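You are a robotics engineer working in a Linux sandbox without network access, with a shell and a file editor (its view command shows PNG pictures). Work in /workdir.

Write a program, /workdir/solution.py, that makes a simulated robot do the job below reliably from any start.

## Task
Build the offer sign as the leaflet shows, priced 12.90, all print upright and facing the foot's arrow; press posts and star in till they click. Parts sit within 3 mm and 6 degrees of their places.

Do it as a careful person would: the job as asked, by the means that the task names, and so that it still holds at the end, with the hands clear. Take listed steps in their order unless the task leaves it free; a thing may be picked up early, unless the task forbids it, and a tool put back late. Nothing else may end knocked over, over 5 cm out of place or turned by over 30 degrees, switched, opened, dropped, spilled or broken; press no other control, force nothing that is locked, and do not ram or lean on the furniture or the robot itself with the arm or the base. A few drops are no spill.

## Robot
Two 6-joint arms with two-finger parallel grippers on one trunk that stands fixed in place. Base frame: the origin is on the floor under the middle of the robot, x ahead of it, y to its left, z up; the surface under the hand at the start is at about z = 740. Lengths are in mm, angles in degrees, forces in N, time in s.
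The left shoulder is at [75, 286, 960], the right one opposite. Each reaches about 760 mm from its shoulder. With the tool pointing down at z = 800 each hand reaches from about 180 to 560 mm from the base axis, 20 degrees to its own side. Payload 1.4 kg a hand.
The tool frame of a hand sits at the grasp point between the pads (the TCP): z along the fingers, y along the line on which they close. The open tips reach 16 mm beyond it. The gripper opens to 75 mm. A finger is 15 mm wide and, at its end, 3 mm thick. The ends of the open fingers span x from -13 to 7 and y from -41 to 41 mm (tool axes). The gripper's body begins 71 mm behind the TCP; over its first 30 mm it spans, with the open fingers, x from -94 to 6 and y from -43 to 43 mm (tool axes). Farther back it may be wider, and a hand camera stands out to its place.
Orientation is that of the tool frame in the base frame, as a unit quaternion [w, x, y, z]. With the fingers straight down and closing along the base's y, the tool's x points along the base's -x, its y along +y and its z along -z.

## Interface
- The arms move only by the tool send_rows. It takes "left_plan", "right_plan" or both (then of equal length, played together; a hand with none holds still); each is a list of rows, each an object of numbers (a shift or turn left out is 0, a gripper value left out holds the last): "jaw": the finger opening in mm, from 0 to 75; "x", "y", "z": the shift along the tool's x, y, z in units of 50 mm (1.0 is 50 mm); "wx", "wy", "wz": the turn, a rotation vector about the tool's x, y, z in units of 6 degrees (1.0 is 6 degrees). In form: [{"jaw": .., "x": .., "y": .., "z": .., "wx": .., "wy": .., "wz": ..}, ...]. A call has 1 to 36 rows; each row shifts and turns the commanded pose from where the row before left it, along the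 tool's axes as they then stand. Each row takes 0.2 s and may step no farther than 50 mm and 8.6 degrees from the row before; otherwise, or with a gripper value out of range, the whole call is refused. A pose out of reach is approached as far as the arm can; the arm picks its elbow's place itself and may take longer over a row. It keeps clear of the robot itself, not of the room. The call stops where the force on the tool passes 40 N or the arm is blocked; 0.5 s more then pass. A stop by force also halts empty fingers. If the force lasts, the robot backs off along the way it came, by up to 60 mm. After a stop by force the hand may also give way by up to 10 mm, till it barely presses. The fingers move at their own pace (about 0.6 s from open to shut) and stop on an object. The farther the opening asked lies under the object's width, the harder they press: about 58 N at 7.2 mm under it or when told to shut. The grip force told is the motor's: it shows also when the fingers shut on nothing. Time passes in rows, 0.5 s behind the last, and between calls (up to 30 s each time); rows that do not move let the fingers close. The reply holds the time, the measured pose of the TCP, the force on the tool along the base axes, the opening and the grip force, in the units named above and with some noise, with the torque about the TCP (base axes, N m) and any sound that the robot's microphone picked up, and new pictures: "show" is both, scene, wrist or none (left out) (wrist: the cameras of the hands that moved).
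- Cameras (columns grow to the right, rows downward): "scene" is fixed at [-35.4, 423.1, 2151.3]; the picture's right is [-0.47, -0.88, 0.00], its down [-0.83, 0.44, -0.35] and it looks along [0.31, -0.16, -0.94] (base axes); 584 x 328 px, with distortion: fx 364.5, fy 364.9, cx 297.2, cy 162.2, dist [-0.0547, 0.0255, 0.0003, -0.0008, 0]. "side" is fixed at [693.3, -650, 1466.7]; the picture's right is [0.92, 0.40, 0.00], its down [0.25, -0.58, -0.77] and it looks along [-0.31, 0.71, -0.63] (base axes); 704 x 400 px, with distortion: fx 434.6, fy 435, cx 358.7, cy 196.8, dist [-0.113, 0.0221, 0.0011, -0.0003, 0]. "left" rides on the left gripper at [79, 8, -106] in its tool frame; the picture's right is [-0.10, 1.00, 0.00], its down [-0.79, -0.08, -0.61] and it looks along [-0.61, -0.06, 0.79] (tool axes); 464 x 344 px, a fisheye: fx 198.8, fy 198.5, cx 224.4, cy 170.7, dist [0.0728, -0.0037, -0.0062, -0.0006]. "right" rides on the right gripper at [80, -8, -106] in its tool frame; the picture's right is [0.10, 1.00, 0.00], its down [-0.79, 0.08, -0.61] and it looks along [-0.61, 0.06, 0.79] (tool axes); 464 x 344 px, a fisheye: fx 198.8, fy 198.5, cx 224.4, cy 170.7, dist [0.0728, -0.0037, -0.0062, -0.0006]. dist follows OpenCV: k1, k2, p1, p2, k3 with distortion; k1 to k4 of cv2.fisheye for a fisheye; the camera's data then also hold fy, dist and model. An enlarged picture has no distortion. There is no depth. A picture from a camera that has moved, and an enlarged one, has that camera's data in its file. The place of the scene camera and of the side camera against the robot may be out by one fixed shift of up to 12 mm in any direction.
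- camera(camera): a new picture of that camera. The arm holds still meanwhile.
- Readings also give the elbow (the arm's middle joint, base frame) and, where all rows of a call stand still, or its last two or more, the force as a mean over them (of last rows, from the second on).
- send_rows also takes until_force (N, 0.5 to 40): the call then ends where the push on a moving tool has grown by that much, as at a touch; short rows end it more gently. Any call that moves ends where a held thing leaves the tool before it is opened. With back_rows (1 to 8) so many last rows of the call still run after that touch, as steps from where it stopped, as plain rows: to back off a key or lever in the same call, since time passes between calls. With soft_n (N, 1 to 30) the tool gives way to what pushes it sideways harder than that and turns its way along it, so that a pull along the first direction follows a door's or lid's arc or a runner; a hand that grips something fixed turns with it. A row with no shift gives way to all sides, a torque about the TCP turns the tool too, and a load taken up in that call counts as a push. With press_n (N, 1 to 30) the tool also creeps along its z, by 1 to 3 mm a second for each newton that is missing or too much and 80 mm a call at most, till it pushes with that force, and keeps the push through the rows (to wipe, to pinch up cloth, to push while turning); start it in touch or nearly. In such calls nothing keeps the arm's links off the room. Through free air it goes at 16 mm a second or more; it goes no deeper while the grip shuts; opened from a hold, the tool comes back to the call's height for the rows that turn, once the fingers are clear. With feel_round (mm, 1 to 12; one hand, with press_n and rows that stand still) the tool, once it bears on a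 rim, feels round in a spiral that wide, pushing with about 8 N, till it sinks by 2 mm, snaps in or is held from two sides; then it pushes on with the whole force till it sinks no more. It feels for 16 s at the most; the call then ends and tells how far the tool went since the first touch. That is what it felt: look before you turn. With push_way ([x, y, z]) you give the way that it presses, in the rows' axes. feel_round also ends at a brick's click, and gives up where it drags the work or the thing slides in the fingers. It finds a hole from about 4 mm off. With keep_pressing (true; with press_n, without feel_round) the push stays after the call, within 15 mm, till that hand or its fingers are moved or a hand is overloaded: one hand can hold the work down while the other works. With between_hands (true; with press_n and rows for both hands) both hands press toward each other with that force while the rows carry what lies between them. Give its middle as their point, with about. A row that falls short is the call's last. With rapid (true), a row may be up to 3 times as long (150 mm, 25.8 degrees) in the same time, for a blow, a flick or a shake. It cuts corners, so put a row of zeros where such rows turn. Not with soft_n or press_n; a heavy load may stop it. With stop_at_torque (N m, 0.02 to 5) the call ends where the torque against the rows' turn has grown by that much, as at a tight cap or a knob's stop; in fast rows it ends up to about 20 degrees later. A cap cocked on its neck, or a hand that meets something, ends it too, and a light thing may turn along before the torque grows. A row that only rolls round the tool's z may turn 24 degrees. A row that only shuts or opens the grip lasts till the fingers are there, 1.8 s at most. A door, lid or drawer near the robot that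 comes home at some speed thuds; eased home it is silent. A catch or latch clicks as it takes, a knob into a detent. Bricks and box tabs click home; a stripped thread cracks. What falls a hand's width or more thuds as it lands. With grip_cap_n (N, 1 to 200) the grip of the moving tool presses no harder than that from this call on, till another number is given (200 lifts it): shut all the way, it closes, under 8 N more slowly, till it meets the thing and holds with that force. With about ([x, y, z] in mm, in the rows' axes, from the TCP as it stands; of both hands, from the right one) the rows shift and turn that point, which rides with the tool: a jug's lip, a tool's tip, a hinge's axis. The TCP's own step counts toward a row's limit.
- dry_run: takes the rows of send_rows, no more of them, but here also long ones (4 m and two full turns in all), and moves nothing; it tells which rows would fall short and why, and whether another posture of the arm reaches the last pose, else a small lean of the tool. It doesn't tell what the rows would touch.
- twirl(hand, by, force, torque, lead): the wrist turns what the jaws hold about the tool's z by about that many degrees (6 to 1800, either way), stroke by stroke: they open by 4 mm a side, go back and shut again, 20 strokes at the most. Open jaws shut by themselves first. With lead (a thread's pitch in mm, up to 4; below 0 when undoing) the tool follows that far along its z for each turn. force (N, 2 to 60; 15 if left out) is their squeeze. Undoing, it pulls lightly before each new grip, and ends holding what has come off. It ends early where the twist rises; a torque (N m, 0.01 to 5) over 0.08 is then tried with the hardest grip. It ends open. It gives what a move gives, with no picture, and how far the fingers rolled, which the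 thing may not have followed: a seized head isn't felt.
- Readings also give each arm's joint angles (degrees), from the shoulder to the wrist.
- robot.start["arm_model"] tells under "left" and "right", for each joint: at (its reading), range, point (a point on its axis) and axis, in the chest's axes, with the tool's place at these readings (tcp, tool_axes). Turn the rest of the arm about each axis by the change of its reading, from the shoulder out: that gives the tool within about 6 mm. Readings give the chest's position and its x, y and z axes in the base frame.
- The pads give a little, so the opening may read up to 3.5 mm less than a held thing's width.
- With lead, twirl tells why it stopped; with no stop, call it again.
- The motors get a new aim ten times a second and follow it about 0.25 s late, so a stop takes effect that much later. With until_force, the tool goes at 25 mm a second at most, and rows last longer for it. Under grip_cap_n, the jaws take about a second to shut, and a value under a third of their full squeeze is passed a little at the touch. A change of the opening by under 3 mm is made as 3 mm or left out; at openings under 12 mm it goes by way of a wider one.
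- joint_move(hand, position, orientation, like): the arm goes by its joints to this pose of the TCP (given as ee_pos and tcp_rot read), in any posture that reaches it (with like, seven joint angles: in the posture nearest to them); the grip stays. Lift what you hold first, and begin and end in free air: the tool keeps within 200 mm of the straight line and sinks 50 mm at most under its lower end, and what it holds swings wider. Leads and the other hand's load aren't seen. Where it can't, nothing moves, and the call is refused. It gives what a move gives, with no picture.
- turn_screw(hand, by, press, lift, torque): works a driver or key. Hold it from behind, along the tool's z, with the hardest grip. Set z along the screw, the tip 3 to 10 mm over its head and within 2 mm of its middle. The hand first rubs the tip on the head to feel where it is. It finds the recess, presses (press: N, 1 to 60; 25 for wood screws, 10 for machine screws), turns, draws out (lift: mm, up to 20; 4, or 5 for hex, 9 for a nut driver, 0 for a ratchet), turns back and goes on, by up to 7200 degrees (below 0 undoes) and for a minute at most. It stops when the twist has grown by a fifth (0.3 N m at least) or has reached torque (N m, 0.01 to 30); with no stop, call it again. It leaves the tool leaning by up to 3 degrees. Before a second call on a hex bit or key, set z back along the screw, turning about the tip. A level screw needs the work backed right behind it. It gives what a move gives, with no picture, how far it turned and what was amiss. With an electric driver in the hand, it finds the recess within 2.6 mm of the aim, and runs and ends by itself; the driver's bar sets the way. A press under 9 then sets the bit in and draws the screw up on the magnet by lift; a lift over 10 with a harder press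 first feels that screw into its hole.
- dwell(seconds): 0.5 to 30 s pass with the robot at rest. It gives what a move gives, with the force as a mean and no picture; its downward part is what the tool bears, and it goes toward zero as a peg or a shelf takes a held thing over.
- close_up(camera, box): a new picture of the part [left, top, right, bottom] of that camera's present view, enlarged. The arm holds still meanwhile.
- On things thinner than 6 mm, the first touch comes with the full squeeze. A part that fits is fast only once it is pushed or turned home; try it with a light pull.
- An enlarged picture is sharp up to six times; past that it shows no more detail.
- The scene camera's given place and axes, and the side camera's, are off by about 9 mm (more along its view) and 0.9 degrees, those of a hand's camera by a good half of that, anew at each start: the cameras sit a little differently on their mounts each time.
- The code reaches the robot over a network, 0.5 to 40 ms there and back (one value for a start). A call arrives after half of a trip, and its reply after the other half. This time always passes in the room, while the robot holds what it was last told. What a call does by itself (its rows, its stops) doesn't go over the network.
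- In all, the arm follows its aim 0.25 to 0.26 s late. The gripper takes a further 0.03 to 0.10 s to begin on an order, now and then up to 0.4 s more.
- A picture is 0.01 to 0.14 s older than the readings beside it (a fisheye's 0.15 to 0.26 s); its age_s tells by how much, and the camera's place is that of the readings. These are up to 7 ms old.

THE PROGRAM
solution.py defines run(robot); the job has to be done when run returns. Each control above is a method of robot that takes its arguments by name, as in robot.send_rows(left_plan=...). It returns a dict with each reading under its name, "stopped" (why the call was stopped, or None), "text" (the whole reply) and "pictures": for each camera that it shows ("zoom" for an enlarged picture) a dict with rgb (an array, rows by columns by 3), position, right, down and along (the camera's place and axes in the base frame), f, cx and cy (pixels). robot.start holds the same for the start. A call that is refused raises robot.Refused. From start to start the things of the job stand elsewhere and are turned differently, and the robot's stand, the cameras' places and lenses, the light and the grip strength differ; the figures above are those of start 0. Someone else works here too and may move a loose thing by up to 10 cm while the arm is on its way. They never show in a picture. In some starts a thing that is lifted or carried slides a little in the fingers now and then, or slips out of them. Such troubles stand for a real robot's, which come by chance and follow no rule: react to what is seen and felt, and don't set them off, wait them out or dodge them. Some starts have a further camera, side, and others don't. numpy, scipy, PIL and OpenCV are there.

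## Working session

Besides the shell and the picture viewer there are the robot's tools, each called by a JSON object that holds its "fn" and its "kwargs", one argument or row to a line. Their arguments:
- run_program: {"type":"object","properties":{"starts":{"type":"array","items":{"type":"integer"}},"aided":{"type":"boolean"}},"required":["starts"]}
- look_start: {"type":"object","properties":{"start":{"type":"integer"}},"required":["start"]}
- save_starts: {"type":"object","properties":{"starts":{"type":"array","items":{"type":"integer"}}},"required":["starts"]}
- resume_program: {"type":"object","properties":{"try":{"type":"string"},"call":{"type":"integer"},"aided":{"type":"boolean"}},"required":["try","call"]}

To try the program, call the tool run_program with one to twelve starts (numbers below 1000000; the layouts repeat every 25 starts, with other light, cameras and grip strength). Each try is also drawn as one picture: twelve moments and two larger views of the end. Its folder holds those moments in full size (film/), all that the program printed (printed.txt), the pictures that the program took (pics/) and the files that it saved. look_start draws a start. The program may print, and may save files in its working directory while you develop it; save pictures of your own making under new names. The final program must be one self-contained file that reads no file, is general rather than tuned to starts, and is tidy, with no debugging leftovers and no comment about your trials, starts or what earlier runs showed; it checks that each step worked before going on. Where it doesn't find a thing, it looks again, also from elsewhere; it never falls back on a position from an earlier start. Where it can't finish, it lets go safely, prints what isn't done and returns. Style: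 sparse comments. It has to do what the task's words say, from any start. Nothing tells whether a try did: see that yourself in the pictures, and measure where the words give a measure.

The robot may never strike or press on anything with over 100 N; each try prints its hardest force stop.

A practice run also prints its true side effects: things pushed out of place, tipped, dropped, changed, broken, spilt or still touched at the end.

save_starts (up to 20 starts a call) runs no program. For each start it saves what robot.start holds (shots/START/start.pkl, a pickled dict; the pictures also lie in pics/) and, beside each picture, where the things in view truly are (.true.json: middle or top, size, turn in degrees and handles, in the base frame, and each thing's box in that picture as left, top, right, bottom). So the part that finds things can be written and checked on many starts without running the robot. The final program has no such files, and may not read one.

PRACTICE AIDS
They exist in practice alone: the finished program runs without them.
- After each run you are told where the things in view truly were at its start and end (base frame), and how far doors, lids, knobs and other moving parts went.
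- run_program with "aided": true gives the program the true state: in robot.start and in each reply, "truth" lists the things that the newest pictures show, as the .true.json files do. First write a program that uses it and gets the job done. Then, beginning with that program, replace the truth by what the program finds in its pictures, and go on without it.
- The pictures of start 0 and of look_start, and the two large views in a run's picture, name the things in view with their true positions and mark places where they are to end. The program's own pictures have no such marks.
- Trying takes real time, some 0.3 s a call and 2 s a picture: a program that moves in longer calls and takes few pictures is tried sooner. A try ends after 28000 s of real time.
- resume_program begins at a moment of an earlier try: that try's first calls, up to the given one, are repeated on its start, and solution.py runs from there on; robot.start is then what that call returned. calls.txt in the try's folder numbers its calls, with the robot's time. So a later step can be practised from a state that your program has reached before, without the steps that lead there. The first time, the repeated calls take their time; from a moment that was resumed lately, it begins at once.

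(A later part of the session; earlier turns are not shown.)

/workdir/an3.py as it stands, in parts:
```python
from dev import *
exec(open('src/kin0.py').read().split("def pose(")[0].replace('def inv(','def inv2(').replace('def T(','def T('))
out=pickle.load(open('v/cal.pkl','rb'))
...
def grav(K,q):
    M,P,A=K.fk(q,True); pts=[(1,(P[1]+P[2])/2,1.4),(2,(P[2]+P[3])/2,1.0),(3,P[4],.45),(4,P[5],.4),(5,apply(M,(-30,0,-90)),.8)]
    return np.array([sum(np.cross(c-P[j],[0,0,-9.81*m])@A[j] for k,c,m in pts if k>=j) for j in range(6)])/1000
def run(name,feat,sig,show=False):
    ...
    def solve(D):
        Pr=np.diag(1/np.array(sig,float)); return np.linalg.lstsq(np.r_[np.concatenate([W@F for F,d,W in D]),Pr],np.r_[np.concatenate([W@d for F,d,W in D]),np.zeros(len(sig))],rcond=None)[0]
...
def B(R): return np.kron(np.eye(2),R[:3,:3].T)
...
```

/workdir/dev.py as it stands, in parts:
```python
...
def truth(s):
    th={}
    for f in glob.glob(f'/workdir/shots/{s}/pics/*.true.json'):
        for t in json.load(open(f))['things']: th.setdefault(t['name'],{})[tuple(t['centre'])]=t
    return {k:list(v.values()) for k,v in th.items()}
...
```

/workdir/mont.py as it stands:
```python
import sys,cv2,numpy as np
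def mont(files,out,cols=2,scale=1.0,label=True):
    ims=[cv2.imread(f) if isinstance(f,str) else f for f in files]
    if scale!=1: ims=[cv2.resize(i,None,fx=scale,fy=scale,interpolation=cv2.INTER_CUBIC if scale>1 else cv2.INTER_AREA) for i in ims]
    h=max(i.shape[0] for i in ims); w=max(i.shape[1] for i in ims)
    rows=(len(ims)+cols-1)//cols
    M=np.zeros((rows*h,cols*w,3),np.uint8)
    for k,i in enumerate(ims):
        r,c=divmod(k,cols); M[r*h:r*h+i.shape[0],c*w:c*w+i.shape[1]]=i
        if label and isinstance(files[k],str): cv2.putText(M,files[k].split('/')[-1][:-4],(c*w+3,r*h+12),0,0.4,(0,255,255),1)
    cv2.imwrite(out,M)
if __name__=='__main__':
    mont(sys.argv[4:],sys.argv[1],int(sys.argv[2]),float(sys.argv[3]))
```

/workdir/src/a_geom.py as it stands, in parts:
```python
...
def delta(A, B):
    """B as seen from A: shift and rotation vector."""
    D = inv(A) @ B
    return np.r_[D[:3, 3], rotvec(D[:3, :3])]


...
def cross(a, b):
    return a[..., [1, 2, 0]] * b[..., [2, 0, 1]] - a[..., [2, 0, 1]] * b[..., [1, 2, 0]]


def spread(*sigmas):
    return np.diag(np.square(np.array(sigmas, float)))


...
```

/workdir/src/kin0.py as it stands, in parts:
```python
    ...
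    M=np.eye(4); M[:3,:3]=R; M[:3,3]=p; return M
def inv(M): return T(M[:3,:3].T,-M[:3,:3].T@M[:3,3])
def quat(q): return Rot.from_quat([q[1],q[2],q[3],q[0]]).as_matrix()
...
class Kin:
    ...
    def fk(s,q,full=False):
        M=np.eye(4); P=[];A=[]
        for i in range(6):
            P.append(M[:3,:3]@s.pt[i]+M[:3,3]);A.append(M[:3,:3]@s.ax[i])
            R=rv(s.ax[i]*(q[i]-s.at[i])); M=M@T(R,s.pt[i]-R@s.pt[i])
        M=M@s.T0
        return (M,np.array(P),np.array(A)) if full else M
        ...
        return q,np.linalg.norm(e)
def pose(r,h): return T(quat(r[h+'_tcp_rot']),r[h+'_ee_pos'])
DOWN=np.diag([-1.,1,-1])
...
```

```bash
cd /workdir; cat > an4.py <<'E'
from an3 import *
S0=[.7,.7,.7,3,2,3]+[5,5,8,.5,.5,.5]
run('off+base',lambda K,q,J,R:np.c_[J,I,B(R)[:,:3]],S0+[15]*3,True)
run('off+base+grav',lambda K,q,J,R:np.c_[J,I,B(R)[:,:3],J*grav(K,q)],S0+[15]*3+[.1,.1,.1,1,1,1],True)
run('off+base+sign',lambda K,q,J,R:np.c_[J,I,B(R)[:,:3],J*np.tanh(grav(K,q)/.05)],S0+[15]*3+[.3]*6,True)
run('off+base+gain',lambda K,q,J,R:np.c_[J,I,B(R)[:,:3],J*(q-K.at)/100],S0+[15]*3+[.6]*6,True)
for (s,h),(st,nom,mount,rec) in out.items():
    K=Kin(st,h); D=[]
    for q,R,M,cov,w,p in rec:
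        Mk,P,Ax=K.fk(q,True); J=np.r_[(np.cross(Ax,R[:3,3]-P)@R[:3,:3]).T*DEG,(Ax@R[:3,:3]).T]
        d=delta(R,M); W=np.linalg.cholesky(np.linalg.inv(cov*3+spread(.5,.5,.5,.08,.08,.08))).T
        D.append((np.c_[J,I,B(R)[:,:3]],d,W,q,J))
    sig=np.array(S0+[15]*3,float)
    x=np.linalg.lstsq(np.r_[np.concatenate([W@F for F,d,W,*_ in D]),np.diag(1/sig)],np.r_[np.concatenate([W@d for F,d,W,*_ in D]),np.zeros(len(sig))],rcond=None)[0]
    Mk,P,Ax=K.fk(K.at,True); J=np.r_[(np.cross(Ax,Mk[:3,3]-P)@Mk[:3,:3]).T*DEG,(Ax@Mk[:3,:3]).T]
    print(s,h,'error at start pose',np.c_[J,I,B(Mk)[:,:3]]@x)
    if s==5:
      last=D[0][3]
      for F,d,W,q,J in D: print('   ',np.sign(q-last).astype(int),grav(K,q).round(1),np.linalg.solve(J,d-F@x),d-F@x); last=q
E
python3 an4.py
```

```text
0 left [ 0.23 -0.29  0.27  1.03  0.75  0.71  0.74 -0.58 -2.77  0.06  0.31 -0.03  4.78 -0.05 -2.63] [1.38 0.96 1.13 0.26 0.23 0.24]
0 right [-0.35 -0.27  0.52  1.39 -1.41 -2.86  0.92  0.36 -3.12  0.26  0.24 -0.09  8.4   0.41 -2.14] [1.4  1.21 1.52 0.35 0.31 0.23]
5 left [ 0.17 -0.4   1.21  0.48  0.1  -0.96  0.92  0.11 -3.42 -0.02  0.03  0.06  8.45 -0.22 -0.42] [1.85 1.38 1.38 0.35 0.46 0.22]
5 right [ 0.47 -1.1   0.82  4.47  2.   -4.32  0.08 -0.63 -5.71  0.26  0.1  -0.12 22.19  5.79 -9.67] [1.43 0.88 1.22 0.33 0.41 0.22]
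10 left [ 0.06 -0.07  0.07 -1.86 -0.24  1.76  1.08  0.08 -3.76 -0.05  0.34 -0.04 -6.39  2.68 -1.16] [1.41 0.79 0.61 0.26 0.24 0.22]
10 right [ 0.35  0.    0.2   1.73  1.04 -2.27  0.47  0.01 -4.25  0.27  0.08 -0.07  9.55  2.15 -2.7 ] [1.55 1.61 1.75 0.4  0.58 0.28]
off+base [1.5  1.14 1.27 0.33 0.37 0.23]
0 left [ 0.23 -1.69  0.62  1.19  0.71  0.68  1.05 -0.65 -1.59  0.02  0.28 -0.03  6.92 -0.34 -3.97  0.    0.09 -0.02  0.43  0.28 -0.48] [1.22 0.83 0.84 0.28 0.25 0.23]
0 right [-0.54 -1.41  0.56  1.08 -1.44 -3.04  0.84 -0.05 -1.73  0.24  0.22 -0.1   8.59  2.1  -1.16  0.    0.1   0.07  0.43  0.18  0.27] [1.24 0.79 1.08 0.28 0.29 0.22]
5 left [ 0.08 -1.75  1.39  0.15  0.12 -1.06  1.42 -0.25  0.12  0.    0.02  0.05  8.87 -1.5   2.44  0.    0.1   0.07  0.38  0.54  0.91] [1.39 1.2  1.14 0.27 0.41 0.2 ]
5 right [ 0.5  -2.25  1.17  3.61  2.09 -4.3   0.72 -0.87 -2.84  0.13  0.06 -0.11 23.42  6.65 -4.56  0.    0.09  0.13  0.41  0.45  1.07] [1.22 1.   1.12 0.38 0.34 0.18]
10 left [ 0.07 -1.1   0.45 -2.22 -0.24  1.76  1.62  0.02 -0.84 -0.08  0.3  -0.04 -5.07  2.29  2.21  0.    0.07  0.04  0.31  0.69  1.65] [0.93 0.81 0.63 0.24 0.17 0.2 ]
10 right [ 0.21 -1.22  1.52  1.02  1.06 -2.4   0.91  0.02 -1.21  0.15  0.11 -0.05  9.96  3.34  0.95 -0.    0.1  -0.1   0.63  0.41  1.07] [1.62 1.06 1.61 0.31 0.48 0.24]
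off+base+grav [1.27 0.95 1.07 0.29 0.32 0.21]
0 left [ 0.27 -0.17  0.17  0.87  0.78  0.74  0.89 -0.4  -2.56  0.04  0.31 -0.03  4.41  0.21 -2.22  0.   -0.03  0.03  0.16 -0.04 -0.03] [1.43 0.97 1.04 0.27 0.24 0.25]
0 right [-0.36 -0.1   0.28  1.2  -1.46 -2.88  0.53  0.06 -3.39  0.31  0.24 -0.08  7.55  0.13 -2.67  0.   -0.02  0.05  0.26 -0.09  0.01] [1.35 1.16 1.4  0.31 0.34 0.22]
5 left [ 0.08 -0.31  0.83  0.49  0.13 -1.05  1.61  0.11 -1.94  0.   -0.    0.07  7.54 -0.89  0.34 -0.   -0.06  0.15  0.24  0.02  0.19] [1.59 1.4  1.36 0.29 0.45 0.21]
5 right [ 0.4  -0.98  0.69  4.37  2.03 -4.41  0.65 -0.55 -4.52  0.24  0.08 -0.13 22.09  6.49 -8.72 -0.   -0.18  0.13  0.2   0.    0.19] [1.21 0.84 1.1  0.34 0.35 0.19]
10 left [ 0.1  -0.08  0.06 -1.91 -0.21  1.79  1.49  0.02 -2.59 -0.05  0.27 -0.04 -6.18  2.83  0.06  0.   -0.01  0.01  0.13  0.07  0.24] [1.25 0.76 0.65 0.26 0.21 0.19]
10 right [ 0.2   0.07  0.2   1.38  1.09 -2.4   0.81  0.34 -3.15  0.16  0.1  -0.05  8.43  2.86 -1.15  0.    0.01  0.04  0.27 -0.04  0.21] [1.44 1.15 1.52 0.34 0.54 0.26]
off+base+sign [1.38 1.05 1.18 0.3  0.35 0.22]
0 left [-0.04 -0.37 -0.08  1.23  0.8   0.64  1.02 -0.62 -2.84  0.06  0.22 -0.04  4.38 -0.19 -4.79 -1.02  0.18 -0.46 -0.83 -0.17 -0.14] [0.99 0.8  0.71 0.26 0.2  0.18]
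0 right [-0.48 -0.27 -0.26  1.9  -1.39 -3.01  0.87 -0.07 -2.85  0.17  0.18 -0.09  7.2   1.03 -5.22 -0.76  0.69 -0.21 -1.22 -0.18 -0.08] [1.35 0.9  1.01 0.29 0.3  0.23]
5 left [ 0.05 -0.77  0.76  0.98  0.14 -1.07  1.26 -0.36 -0.24  0.   -0.06  0.05  7.91 -1.08 -1.7  -0.43  0.8  -0.39 -1.42 -0.66  0.01] [1.39 1.15 1.1  0.26 0.38 0.24]
5 right [ 0.4  -1.39  0.73  4.33  2.13 -4.39  0.48 -0.84 -4.17  0.09  0.01 -0.11 21.78  6.27 -9.88 -0.53  0.84 -0.46 -1.61 -0.21 -0.11] [0.96 0.89 1.   0.36 0.31 0.18]
10 left [-0.02 -0.06 -0.34 -1.8  -0.24  1.69  1.27  0.06 -1.32 -0.05  0.26 -0.04 -7.54  2.7  -0.25 -0.8   0.07 -0.52 -1.2  -0.78 -0.1 ] [0.87 0.85 0.63 0.19 0.19 0.14]
10 right [ 0.15 -0.62 -0.21  2.29  1.04 -2.45  0.56 -0.1  -1.39  0.15  0.09 -0.06  9.57  3.53 -5.17 -0.09  1.29 -0.16 -1.83 -0.44  0.  ] [1.43 1.26 1.35 0.29 0.44 0.26]
off+base+gain [1.17 0.97 0.97 0.28 0.3  0.21]
0 left error at start pose [-0.48  3.4  -0.73 -1.18  0.55 -0.52]
0 right error at start pose [ 0.68 -3.01 -1.71 -0.23  2.34 -2.59]
5 left error at start pose [-1.26  3.96 -0.79 -0.81  1.05  1.2 ]
    [0 0 0 0 0 0] [ 0.   9.4  5.2 -0.1 -0.3  0. ] [-0.15 -0.84  0.95 -0.91 -0.14 -0.37] [-0.86  0.67 -0.27  0.57  0.2  -0.21]
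    [-1  1  1 -1 -1 -1] [ 0.  10.3  6.   0.9  0.4  0. ] [ 0.56 -0.47  0.84 -0.92  0.77  0.49] [-1.36 -1.71  2.12 -0.19  0.5   0.26]
    [ 1 -1 -1  1  1  1] [ 0.   9.4  5.7  0.3  0.  -0. ] [ 0.16 -0.13  0.48 -0.31  0.21  0.23] [ 0.98 -0.45  1.2  -0.19  0.   -0.07]
    [ 1 -1  1 -1  1 -1] [ 0.   4.8  6.6  1.4 -0.  -0. ] [ 0.02  0.03 -0.2   0.26  0.04 -0.25] [-0.38  0.17 -0.39 -0.03  0.09  0.27]
    [-1  1 -1  1  1 -1] [ 0.   6.7  5.3  0.  -0.2  0. ] [ 0.05 -1.33  1.44 -1.03 -0.29 -0.17] [ 0.82 -2.29  0.42 -0.44 -0.85  0.04]
    [ 1  1 -1 -1  1  1] [ 0.   9.2  5.7  0.6 -0.4  0. ] [-0.49 -0.12 -0.13  0.17 -0.52 -0.4 ] [-1.07  2.06  0.87  0.14  0.44 -0.02]
    [ 1 -1  1  1 -1 -1] [ 0.   7.3  5.4  0.3 -0.1  0. ] [ 0.26 -0.    0.22 -0.4   0.45  0.71] [-0.35 -0.03  0.62 -0.32  0.34 -0.45]
    [-1 -1  1 -1  1  1] [ 0.   5.2  6.7  1.5 -0.  -0. ] [ 0.4  -0.85  0.93 -0.61  0.26 -0.05] [ 1.41 -1.44 -1.96  0.13 -0.54  0.28]
    [ 1  1 -1  1  1  1] [ 0.   5.9  5.3 -0.   0.   0. ] [-0.68 -0.61  0.43 -0.5  -0.51 -0.56] [-1.73  0.34 -0.77  0.68  0.48 -0.18]
    [ 1  1  1 -1  1 -1] [ 0.   6.   5.2  0.2 -0.3  0. ] [ 0.17 -0.35  0.48 -0.36  0.2   0.4 ] [ 0.44 -0.95  0.12 -0.3  -0.12 -0.29]
    [ 1  1 -1 -1  1  1] [ 0.   7.1  6.3  1.  -0.1  0. ] [ 0.31 -0.14  0.24 -0.13  0.56  0.23] [ 0.6  -0.37 -0.34 -0.36 -0.22  0.03]
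    [-1  1 -1  1  1  1] [ 0.   9.5  6.5  1.2 -0.2  0. ] [ 0.4  -0.06  0.05  0.1   0.26 -0.02] [ 1.17 -1.77 -1.47  0.01 -0.07  0.34]
    [-1 -1  1  1 -1  1] [ 0.   8.4  6.   0.7  0.1 -0. ] [ 0.56  0.51 -0.72  0.56  0.57  0.37] [ 2.51 -0.07  0.81 -0.2  -0.5   0.17]
    [ 1  1 -1  1  1 -1] [ 0.  11.   6.3  1.  -0.1  0. ] [-0.13 -0.58  1.54 -1.05 -0.04 -0.02] [ 2.68  0.03  1.6  -0.05 -0.07 -0.1 ]
    [ 1 -1  1  1  1  1] [ 0.  10.4  6.   0.7 -0.4 -0. ] [-0.65  0.36 -0.79  0.5  -0.73 -0.48] [-2.46  0.45  2.37 -0.36  0.61  0.06]
    [-1 -1  1 -1 -1  1] [ 0.   9.7  5.9  0.7  0.3 -0. ] [ 0.56  0.08 -0.11  0.1   0.64  0.5 ] [ 2.23  0.71  1.67 -0.16 -0.52 -0.  ]
    [ 1  1 -1  1  1  1] [ 0.  10.8  5.7  0.4 -0.4 -0. ] [-0.17 -1.25  1.61 -1.03 -0.25 -0.68] [-2.39  1.73 -1.06  0.29  0.33  0.1 ]
    [-1 -1  1  1 -1 -1] [ 0.   8.7  5.2 -0.1 -0.1  0. ] [ 0.47 -0.51  0.8  -0.72  0.17  0.38] [-1.07 -2.21  0.45 -0.42 -0.29  0.05]
5 right error at start pose [ -6.39 -15.48   0.82   4.45   2.08  -4.93]
    [0 0 0 0 0 0] [ 0.   7.5  5.6  0.4 -0.2  0. ] [ 0.06  0.34 -0.33  0.44  0.25  0.24] [ 0.44 -0.04  0.24  0.16  0.46  0.08]
    [-1 -1 -1  1 -1 -1] [ 0.   6.8  4.9 -0.4 -0.  -0. ] [-0.36 -0.33  0.68 -0.81 -0.56 -0.37] [-0.3  -0.55  2.03 -0.12 -0.8  -0.05]
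    [ 1 -1  1 -1 -1 -1] [0.  5.4 5.8 0.6 0.  0. ] [ 0.03 -0.05 -0.12  0.18  0.25  0.05] [ 0.42 -0.11 -0.86  0.04  0.24  0.02]
    [ 1  1 -1  1 -1 -1] [0.  9.6 5.7 0.4 0.4 0. ] [ 0.36 -0.47  0.82 -0.79  0.67  0.58] [0.02 1.16 1.36 0.11 0.63 0.03]
    [-1 -1  1  1  1  1] [0.  6.7 5.6 0.3 0.  0. ] [ 0.39 -0.27  0.36 -0.27  0.06  0.03] [-1.49  1.2   0.47  0.12 -0.03 -0.38]
    [-1  1 -1 -1  1  1] [ 0.   9.8  6.   0.9 -0.1 -0. ] [ 0.46 -0.55  0.83 -0.4   0.44  0.14] [ 2.21  1.1  -1.12  0.09 -0.31 -0.25]
    [ 1 -1  1 -1 -1 -1] [ 0.   7.9  6.   0.8 -0.2  0. ] [-0.31 -0.3   0.41 -0.23 -0.21 -0.17] [ 1.77 -0.29  0.11 -0.01 -0.13  0.13]
    [-1 -1  1 -1 -1 -1] [ 0.   6.4  5.6  0.4 -0.1  0. ] [ 0.01 -0.02 -0.11  0.16 -0.12 -0.07] [-0.42  0.08 -0.49 -0.06 -0.11 -0.08]
    [-1 -1  1  1 -1  1] [ 0.   5.   5.6  0.4  0.2 -0. ] [ 0.36 -0.47  0.37 -0.37  0.14  0.38] [-1.02  1.14  0.27  0.27 -0.04 -0.16]
    [ 1  1 -1  1  1  1] [ 0.   9.6  5.4  0.1 -0.2  0. ] [ 0.01 -0.14  0.7  -0.6   0.4   0.18] [ 0.46 -0.7   2.13  0.3  -0.26  0.18]
    [-1 -1  1  1 -1 -1] [ 0.   8.4  5.5  0.2  0.5 -0. ] [ 0.44  0.8  -1.14  0.85  0.31 -0.11] [-1.22 -0.85  1.73 -0.62  0.4  -0.01]
    [-1 -1  1 -1  1 -1] [0.  4.5 5.6 0.6 0.1 0. ] [-0.05 -0.34  0.1   0.06 -0.4  -0.05] [-1.21  0.14 -0.75  0.19 -0.38 -0.06]
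    [ 1  1 -1  1  1  1] [ 0.   8.3  5.2 -0.1 -0.1  0. ] [-0.09 -0.13  0.23 -0.49 -0.06  0.23] [-0.88 -0.32  0.64  0.04 -0.37  0.36]
    [-1 -1  1 -1 -1  1] [ 0.   5.5  5.8  0.6  0.3 -0. ] [ 0.54 -0.45  0.6  -0.68  0.49  0.16] [ 1.29 -0.94  1.19 -0.38 -0.37 -0.48]
    [ 1  1 -1  1  1 -1] [ 0.  10.2  5.9  0.9 -0.   0. ] [ 0.21 -1.27  2.54 -1.56  0.38  0.15] [ 2.65  0.54  0.98  0.26 -0.32 -0.03]
    [-1 -1  1  1 -1 -1] [ 0.   7.4  5.  -0.3  0.2 -0. ] [-0.37 -0.4   0.8  -0.84 -0.58 -0.55] [-0.51 -0.82  1.33 -0.66 -0.51 -0.33]
    [ 1  1 -1 -1 -1 -1] [0.  8.9 5.9 0.7 0.2 0. ] [ 0.27 -0.62  0.91 -0.6   0.48  0.43] [0.31 1.62 0.12 0.37 0.21 0.08]
    [ 1 -1  1 -1  1  1] [ 0.   7.1  5.3  0.1  0.1 -0. ] [-0.15 -0.43  0.51 -0.39 -0.06 -0.04] [ 0.8  -0.43 -0.06  0.02 -0.33  0.06]
10 left error at start pose [ 1.13 -2.7  -1.45  0.96 -1.25 -1.75]
10 right error at start pose [-3.79 -6.06 -1.16  2.33  0.79 -2.7 ]
```

```bash
cd /workdir
python3 - <<'E'
from dev import *
st=pickle.load(open('shots/0/start.pkl','rb'))
for h in('left','right'):
    for k,v in st['arm_model'][h].items(): print(h,k,v)
for s in range(13):
    T=truth(s); print(s,*[f"{n.split()[-2][:4]}{n.split()[-1][:2]}:{T[n][0]['centre'][0]:.0f},{T[n][0]['centre'][1]:.0f},{T[n][0]['yaw']:.0f}" if n in T else '-' for n in('sign foot','top rail','price cassette','name slat','tile block','post block')],sep='  ')
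E
cat an1.py; tail -50 runs/007_start0/solution.py | grep -n "def run" -A60; head -c 5000 runs/007_start0/printed.txt
```

```text
left at [42.52, 13.75, 0.0, 84.37, 81.57, 89.48, 42.24]
left range [[-148.0, 173.0], [-88.0, 118.0], [0.0, 0.0], [2.0, 175.0], [-88.0, 88.0], [2.0, 178.0], [-118.0, 118.0]]
left point [[60.0, 300.0, -40.9], [74.7, 286.5, 0.0], [74.7, 286.5, 0.0], [121.0, 244.1, 256.4], [306.0, 74.4, 281.2], [335.4, 47.5, 207.4], [306.2, 73.8, 171.9]]
left axis [[0.0, 0.0, -1.0], [0.6759, 0.737, 0.0], [0.0, 0.0, 0.0], [0.6759, 0.737, 0.0], [0.6759, 0.737, 0.0], [0.737, -0.6759, 0.0054], [0.0021, 0.0103, 0.9999]]
left slides [False, False, False, False, False, False, False]
left tcp [261.9, 72.7, 41.0]
left tool_axes [[-1.0, 0.0049, 0.0021], [0.0049, 0.9999, -0.0103], [-0.0021, -0.0103, -0.9999]]
right at [27.58, 9.62, 0.0, 94.17, 75.69, 89.5, 27.49]
right range [[-148.0, 173.0], [-88.0, 118.0], [0.0, 0.0], [2.0, 175.0], [-88.0, 88.0], [2.0, 178.0], [-118.0, 118.0]]
right point [[60.0, -300.0, -40.9], [77.7, -290.7, 0.0], [77.7, -290.7, 0.0], [116.8, -270.3, 260.3], [340.4, -153.5, 260.1], [376.0, -134.9, 186.5], [341.1, -152.8, 150.8]]
right axis [[0.0, 0.0, 1.0], [-0.4631, 0.8863, 0.0], [0.0, 0.0, 0.0], [-0.4631, 0.8863, 0.0], [-0.4631, 0.8863, 0.0], [-0.8863, -0.463, -0.009], [0.0039, 0.0118, -0.9999]]
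right slides [False, False, False, False, False, False, False]
right tcp [297.7, -151.3, 19.7]
right tool_axes [[-1.0, -0.0017, -0.004], [-0.0017, 0.9999, 0.0118], [0.0039, 0.0118, -0.9999]]
0  signfo:600,-85,-161  topra:384,67,-12  pricca:270,434,-92  namesl:457,279,-62  tilebl:307,-189,-76  postbl:542,-292,-121
1  signfo:463,50,78  topra:314,8,-104  pricca:359,323,-77  namesl:522,376,-77  tilebl:513,-283,-87  -
2  signfo:467,113,90  topra:331,98,79  pricca:357,371,-90  namesl:504,426,-100  -  -
3  signfo:529,158,-24  topra:637,-144,-106  pricca:378,407,-76  namesl:547,434,-70  tilebl:445,-247,-79  -
4  signfo:549,43,147  topra:293,-24,81  pricca:287,373,-87  namesl:468,427,-79  -  -
5  signfo:340,16,43  topra:555,-90,100  pricca:239,313,-96  namesl:480,297,-100  tilebl:319,-257,-105  -
6  signfo:546,-121,163  topra:526,63,8  pricca:436,280,-95  namesl:554,270,-94  tilebl:454,-332,-92  -
7  signfo:535,142,51  topra:340,186,-96  pricca:385,451,-85  namesl:539,424,-107  -  -
8  signfo:487,-2,169  topra:281,301,95  pricca:346,300,-89  namesl:461,335,-84  tilebl:360,-268,-101  postbl:568,-295,-90
9  signfo:540,65,58  topra:385,120,-91  pricca:304,296,-84  namesl:478,427,-65  tilebl:461,-231,-62  -
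10  signfo:545,202,86  topra:496,-155,77  pricca:278,302,-89  namesl:387,280,-92  tilebl:341,-222,-78  -
11  signfo:421,118,89  topra:588,229,-83  pricca:281,411,-89  namesl:449,394,-90  tilebl:365,-200,-75  -
12  signfo:723,-119,173  topra:399,44,173  pricca:376,324,-95  namesl:495,272,-85  tilebl:418,-191,-89  -
exec(open('src/kin0.py').read()); exec(open('src/exp0.py').read())
import json,glob
def truth(s):
    th={}
    for f in glob.glob(f'/workdir/shots/{s}/pics/*.true.json'):
        for t in json.load(open(f))['things']: th.setdefault(t['name'],{})[tuple(t['centre'])]=t
    return {k:list(v.values()) for k,v in th.items()}
if __name__=='__main__':
  d=pickle.load(open('shots/0/start.pkl','rb')); K=Kin(d,'left')
  for s in (1,2,3,6,7,9,12):
    t=truth(s)['header slat'][0]
    for flip in (0,180):
        out=[]
        for pitch in (-40,-20,0,20,40):
            best=None
            for roll in range(0,25,2):
                for off in (0,-30,30):
                    y=t['yaw']+flip
                    p=np.array([*t['centre'][:2],790])+rv([0,0,y])@[off,0,0]
                    G=T(tool(y,pitch,roll*(1 if flip==0 else -1)),p)
                    q,e=K.ik(G,[0,60,40,70,90,y*.9 if flip==0 else 80],25)
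                    if e<.5 and q[2]>22: best=(roll,off,int(q[5])); break
                if best: break
            out.append(best)
        print(s,t['centre'],t['yaw'],flip,out)
17:def run(robot):
18-    x=X(robot); h='left'; K=x.K[h]; out=[]
19-    def qm(): return K.ik(pose(x.r,h),np.array(x.r[h+'_joint angles'])[IDX])[0]
20-    def cmd(qs,tag):
21-        rows=[]
22-        for q in qs:
23-            G=K.fk(q); rows+=rows_between(x.C[h],G,49,8.5); x.C[h]=G
24-        x.r=robot.send_rows(left_plan=rows)
25-        out.append((tag,np.array(qs[-1]),qm(),np.array(x.r[h+'_joint angles'])[IDX],x.r[h+'_ft_force'],x.r[h+'_torque'],x.r['time_s']))
26-    x.go('right',T(tool(0),(300,-400,1000)))
27-    G=T(tool(-90),(400,60,900)); x.go(h,G)
28-    q0=K.ik(G,qm())[0]; q=q0.copy()
29-    for k,(n,s) in enumerate(((20,1),(40,-1),(30,1))):
30-        for i in range(n):
31-            q=q+s*0.1; cmd([q],'ramp')
32-    rng=np.random.default_rng(0)
33-    # decaying dither
34-    for per in (1,2):
35-      for rep in range(5):
36-        q1=q0+rng.normal(0,2,6); cmd([q1],'step'); cmd([q1],'rest')
37-        n=16//per; amp=np.array([1.6,2,2,2,2,2])
38-        qs=[]
39-        for i in range(n): qs+=[q1+amp*(1-i/n)*(-1)**i]*per
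40-        cmd(qs+[q1],f'dither{per}'); cmd([q1],'rest')
41-    # pulses
42-    for a in (0.6,0.9,1.2,1.5,1.8,2.2):
43-        for s in (1,-1,1,-1):
44-            qn=qm(); cmd([qn,qn+s*a,qn],f'pulse{s*a}')
45-    # settle for poses
46-    for p in ((400,60,800),(330,300,900),(560,300,800),(480,0,950)):
47-        G=T(tool(-60,10),p); x.go(h,G); q0=K.ik(G,qm())[0]
48-        for s in (1,-1,1,-1):
49-            cmd([q0-s*3,q0-s*3,q0-s*2,q0-s*1,q0],f'side{s}'); cmd([q0],f'side{s}r')
50-    pickle.dump(out,open('out.pkl','wb'))
unreachable left [480.   0. 950.] [ 36.22  65.88  10.91  88.    85.99 -23.46] 26.831745255405146
```

```bash
cd /workdir; python3 - <<'E'
from dev import *
exec(open('src/kin0.py').read().split("def pose(")[0].replace('def inv(','def inv2('))
o=pickle.load(open('runs/007_start0/out.pkl','rb')); st=pickle.load(open('shots/0/start.pkl','rb')); K=Kin(st,'left')
q0=o[0][1]
W=1500;H=150;im=np.full((H*6,W,3),255,np.uint8)
R=[e for e in o if e[0]=='ramp']
for j in range(6):
    for k,(col,idx) in enumerate([((200,0,0),1),((0,0,220),2)]):
        pts=np.array([(i*16+20,H*j+H/2-(e[idx][j]-q0[j])*30) for i,e in enumerate(R)],np.int32); cv2.polylines(im,[pts],False,col,1,cv2.LINE_AA)
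        for p in pts: cv2.circle(im,tuple(map(int,p)),2,col,-1)
cv2.imwrite('v/a.png',im)
X=[];Y=[]
for tag,qc,qm,qr,F,Tq,t in o:
    M,P,A=K.fk(qm,True); tau=np.cross(A,M[:3,3]-P)@np.array(F)/1000+A@np.array(Tq); X.append(qc-qm);Y.append(tau)
X=np.array(X)*DEG;Y=np.array(Y)
for j in range(6): 
    c=np.polyfit(X[:,j],Y[:,j],1); print(j,c,np.corrcoef(X[:,j],Y[:,j])[0,1])
for e in o:
    if e[0].startswith('side') or e[0].startswith('dith'): print(e[0],e[1].round(0),e[2]-e[1],e[4])
E
```

```text
0 [-30.04   0.02] -0.45576322923345475
1 [-7.8  0.1] -0.2577224421055788
2 [1.44 0.14] 0.0436916825029917
3 [-6.82  0.09] -0.1509756711489214
4 [ 4.83 -0.  ] 0.29561906380051106
5 [-4.22  0.01] -0.20719128205107423
dither1 [ 40.  40.  69.  72.  89. -49.] [-0.    0.07  0.52 -0.01  0.07 -0.17] [-4.0, 3.3, -2.2]
dither1 [ 43.  42.  67.  69.  89. -50.] [-0.04  0.26 -0.17  0.32 -0.13 -0.09] [1.3, -1.1, 0.9]
dither1 [ 35.  40.  65.  70.  89. -51.] [-0.03  0.2  -0.13 -0.16  0.01 -0.03] [2.4, -2.6, 0.4]
dither1 [ 41.  43.  68.  74.  89. -49.] [-0.11  0.35 -0.12  0.03 -0.03 -0.05] [-0.3, 0.0, -0.8]
dither1 [ 42.  41.  66.  70.  89. -50.] [ 0.    0.43 -0.44  0.24 -0.21 -0.14] [1.3, -2.6, 1.0]
dither2 [ 38.  40.  68.  73.  90. -49.] [-0.23  0.26 -0.25  0.09 -0.27 -0.2 ] [-0.3, 1.9, -1.4]
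dither2 [ 39.  40.  69.  75.  87. -47.] [-0.18  0.24 -0.04  0.08 -0.23 -0.24] [-4.9, 4.7, -1.7]
dither2 [ 43.  42.  68.  71.  93. -46.] [-0.09  0.07 -0.   -0.14 -0.   -0.14] [-1.8, 1.7, -0.6]
dither2 [ 44.  43.  69.  69.  90. -49.] [-0.14 -0.08  0.2  -0.12 -0.18 -0.04] [-4.6, 3.3, -1.1]
dither2 [ 37.  41.  69.  73.  88. -51.] [-0.15  0.03  0.14 -0.25 -0.03 -0.17] [1.4, 0.5, 0.7]
side1 [ 36.  41.  90.  40.  86. -24.] [-0.06 -0.46 -0.46 -0.44 -0.25  0.08] [-3.7, 2.9, 0.7]
side1r [ 36.  41.  90.  40.  86. -24.] [-0.02 -0.46 -0.44 -0.24 -0.26  0.11] [0.0, 0.4, 1.4]
side-1 [ 36.  41.  90.  40.  86. -24.] [0.26 1.24 0.14 0.55 0.37 0.4 ] [3.0, -2.3, -2.4]
side-1r [ 36.  41.  90.  40.  86. -24.] [0.32 1.09 0.11 0.5  0.52 0.46] [0.2, -0.1, -0.7]
side1 [ 36.  41.  90.  40.  86. -24.] [-0.17 -0.91 -0.36 -0.68 -0.58 -0.3 ] [0.1, 0.2, 0.7]
side1r [ 36.  41.  90.  40.  86. -24.] [-0.22 -0.84 -0.45 -0.56 -0.71 -0.34] [0.4, 0.5, 1.0]
side-1 [ 36.  41.  90.  40.  86. -24.] [ 0.31  1.62 -0.66  1.08  0.47  0.35] [-1.2, -0.6, -1.9]
side-1r [ 36.  41.  90.  40.  86. -24.] [ 0.26  1.55 -0.56  0.93  0.37  0.4 ] [-1.0, 0.1, -1.5]
side1 [  3.   2. 120.  53.  82. -57.] [-0.64 -0.22 -0.42 -0.62 -0.84 -0.68] [1.9, 1.5, 0.4]
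side1r [  3.   2. 120.  53.  82. -57.] [-0.59 -0.23 -0.39 -0.64 -0.84 -0.79] [0.4, 0.2, 0.6]
side-1 [  3.   2. 120.  53.  82. -57.] [0.22 0.61 0.74 0.12 0.49 0.44] [2.2, -0.2, -2.0]
side-1r [  3.   2. 120.  53.  82. -57.] [ 0.23  0.48  0.85 -0.02  0.54  0.45] [-0.7, -1.3, -1.4]
side1 [  3.   2. 120.  53.  82. -57.] [ 0.03 -0.4  -0.34 -0.62 -0.25 -0.04] [-0.2, 0.8, 2.5]
side1r [  3.   2. 120.  53.  82. -57.] [ 0.09 -0.34 -0.41 -0.52 -0.19 -0.09] [-0.2, 0.0, 0.5]
side-1 [  3.   2. 120.  53.  82. -57.] [-0.01  0.61  0.55  0.35  0.21  0.05] [-2.4, -0.1, -1.5]
side-1r [  3.   2. 120.  53.  82. -57.] [0.03 0.55 0.59 0.31 0.31 0.09] [-1.2, -1.3, -1.5]
side1 [  1.  61.  52.  61.  81. -58.] [-0.26  0.37 -2.02  0.45 -0.51 -0.43] [-10.1, -0.4, -0.3]
side1r [  1.  61.  52.  61.  81. -58.] [-0.3   0.53 -1.55  0.51 -0.54 -0.52] [-5.2, 1.0, -0.9]
side-1 [  1.  61.  52.  61.  81. -58.] [ 0.32  1.38 -1.09  0.38  0.75  0.32] [-5.6, 0.0, -1.7]
side-1r [  1.  61.  52.  61.  81. -58.] [ 0.29  1.47 -1.3   0.66  0.7   0.39] [-2.6, -0.5, -0.7]
side1 [  1.  61.  52.  61.  81. -58.] [-0.33 -0.77 -0.56 -0.42 -0.69 -0.34] [5.3, -0.8, 1.0]
side1r [  1.  61.  52.  61.  81. -58.] [-0.29 -0.69 -0.29 -0.37 -0.72 -0.33] [0.9, 0.5, 1.5]
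side-1 [  1.  61.  52.  61.  81. -58.] [ 0.24  0.65 -0.35 -0.12  0.47  0.23] [-4.1, -1.4, -0.8]
side-1r [  1.  61.  52.  61.  81. -58.] [ 0.12  0.64 -0.41  0.02  0.36  0.11] [-3.0, 0.3, -0.2]
side1 [ 36.  66.  11.  88.  86. -23.] [-0.39 -4.89  8.95 -5.36 -0.51 -0.14] [-0.5, -0.1, 0.7]
side1r [ 36.  66.  11.  88.  86. -23.] [-0.33 -4.93  9.03 -5.38 -0.27 -0.11] [1.0, -0.4, 1.2]
side-1 [ 36.  66.  11.  88.  86. -23.] [ 0.22 -1.16  4.95 -2.24  0.47  0.22] [1.4, -1.2, -1.0]
side-1r [ 36.  66.  11.  88.  86. -23.] [ 0.2  -0.09  2.73 -1.1   0.48  0.35] [0.5, -1.4, -1.5]
side1 [ 36.  66.  11.  88.  86. -23.] [-0.38 -5.23  9.93 -5.51 -0.47 -0.35] [-0.7, 1.1, -0.5]
side1r [ 36.  66.  11.  88.  86. -23.] [-0.35 -5.36 10.18 -5.63 -0.47 -0.32] [0.9, -0.6, 0.3]
side-1 [ 36.  66.  11.  88.  86. -23.] [ 0.05 -2.77  7.29 -3.55  0.28  0.19] [3.2, -2.8, -0.9]
side-1r [ 36.  66.  11.  88.  86. -23.] [ 0.05 -3.19  8.07 -4.02  0.29  0.19] [2.7, -1.7, 0.1]
```

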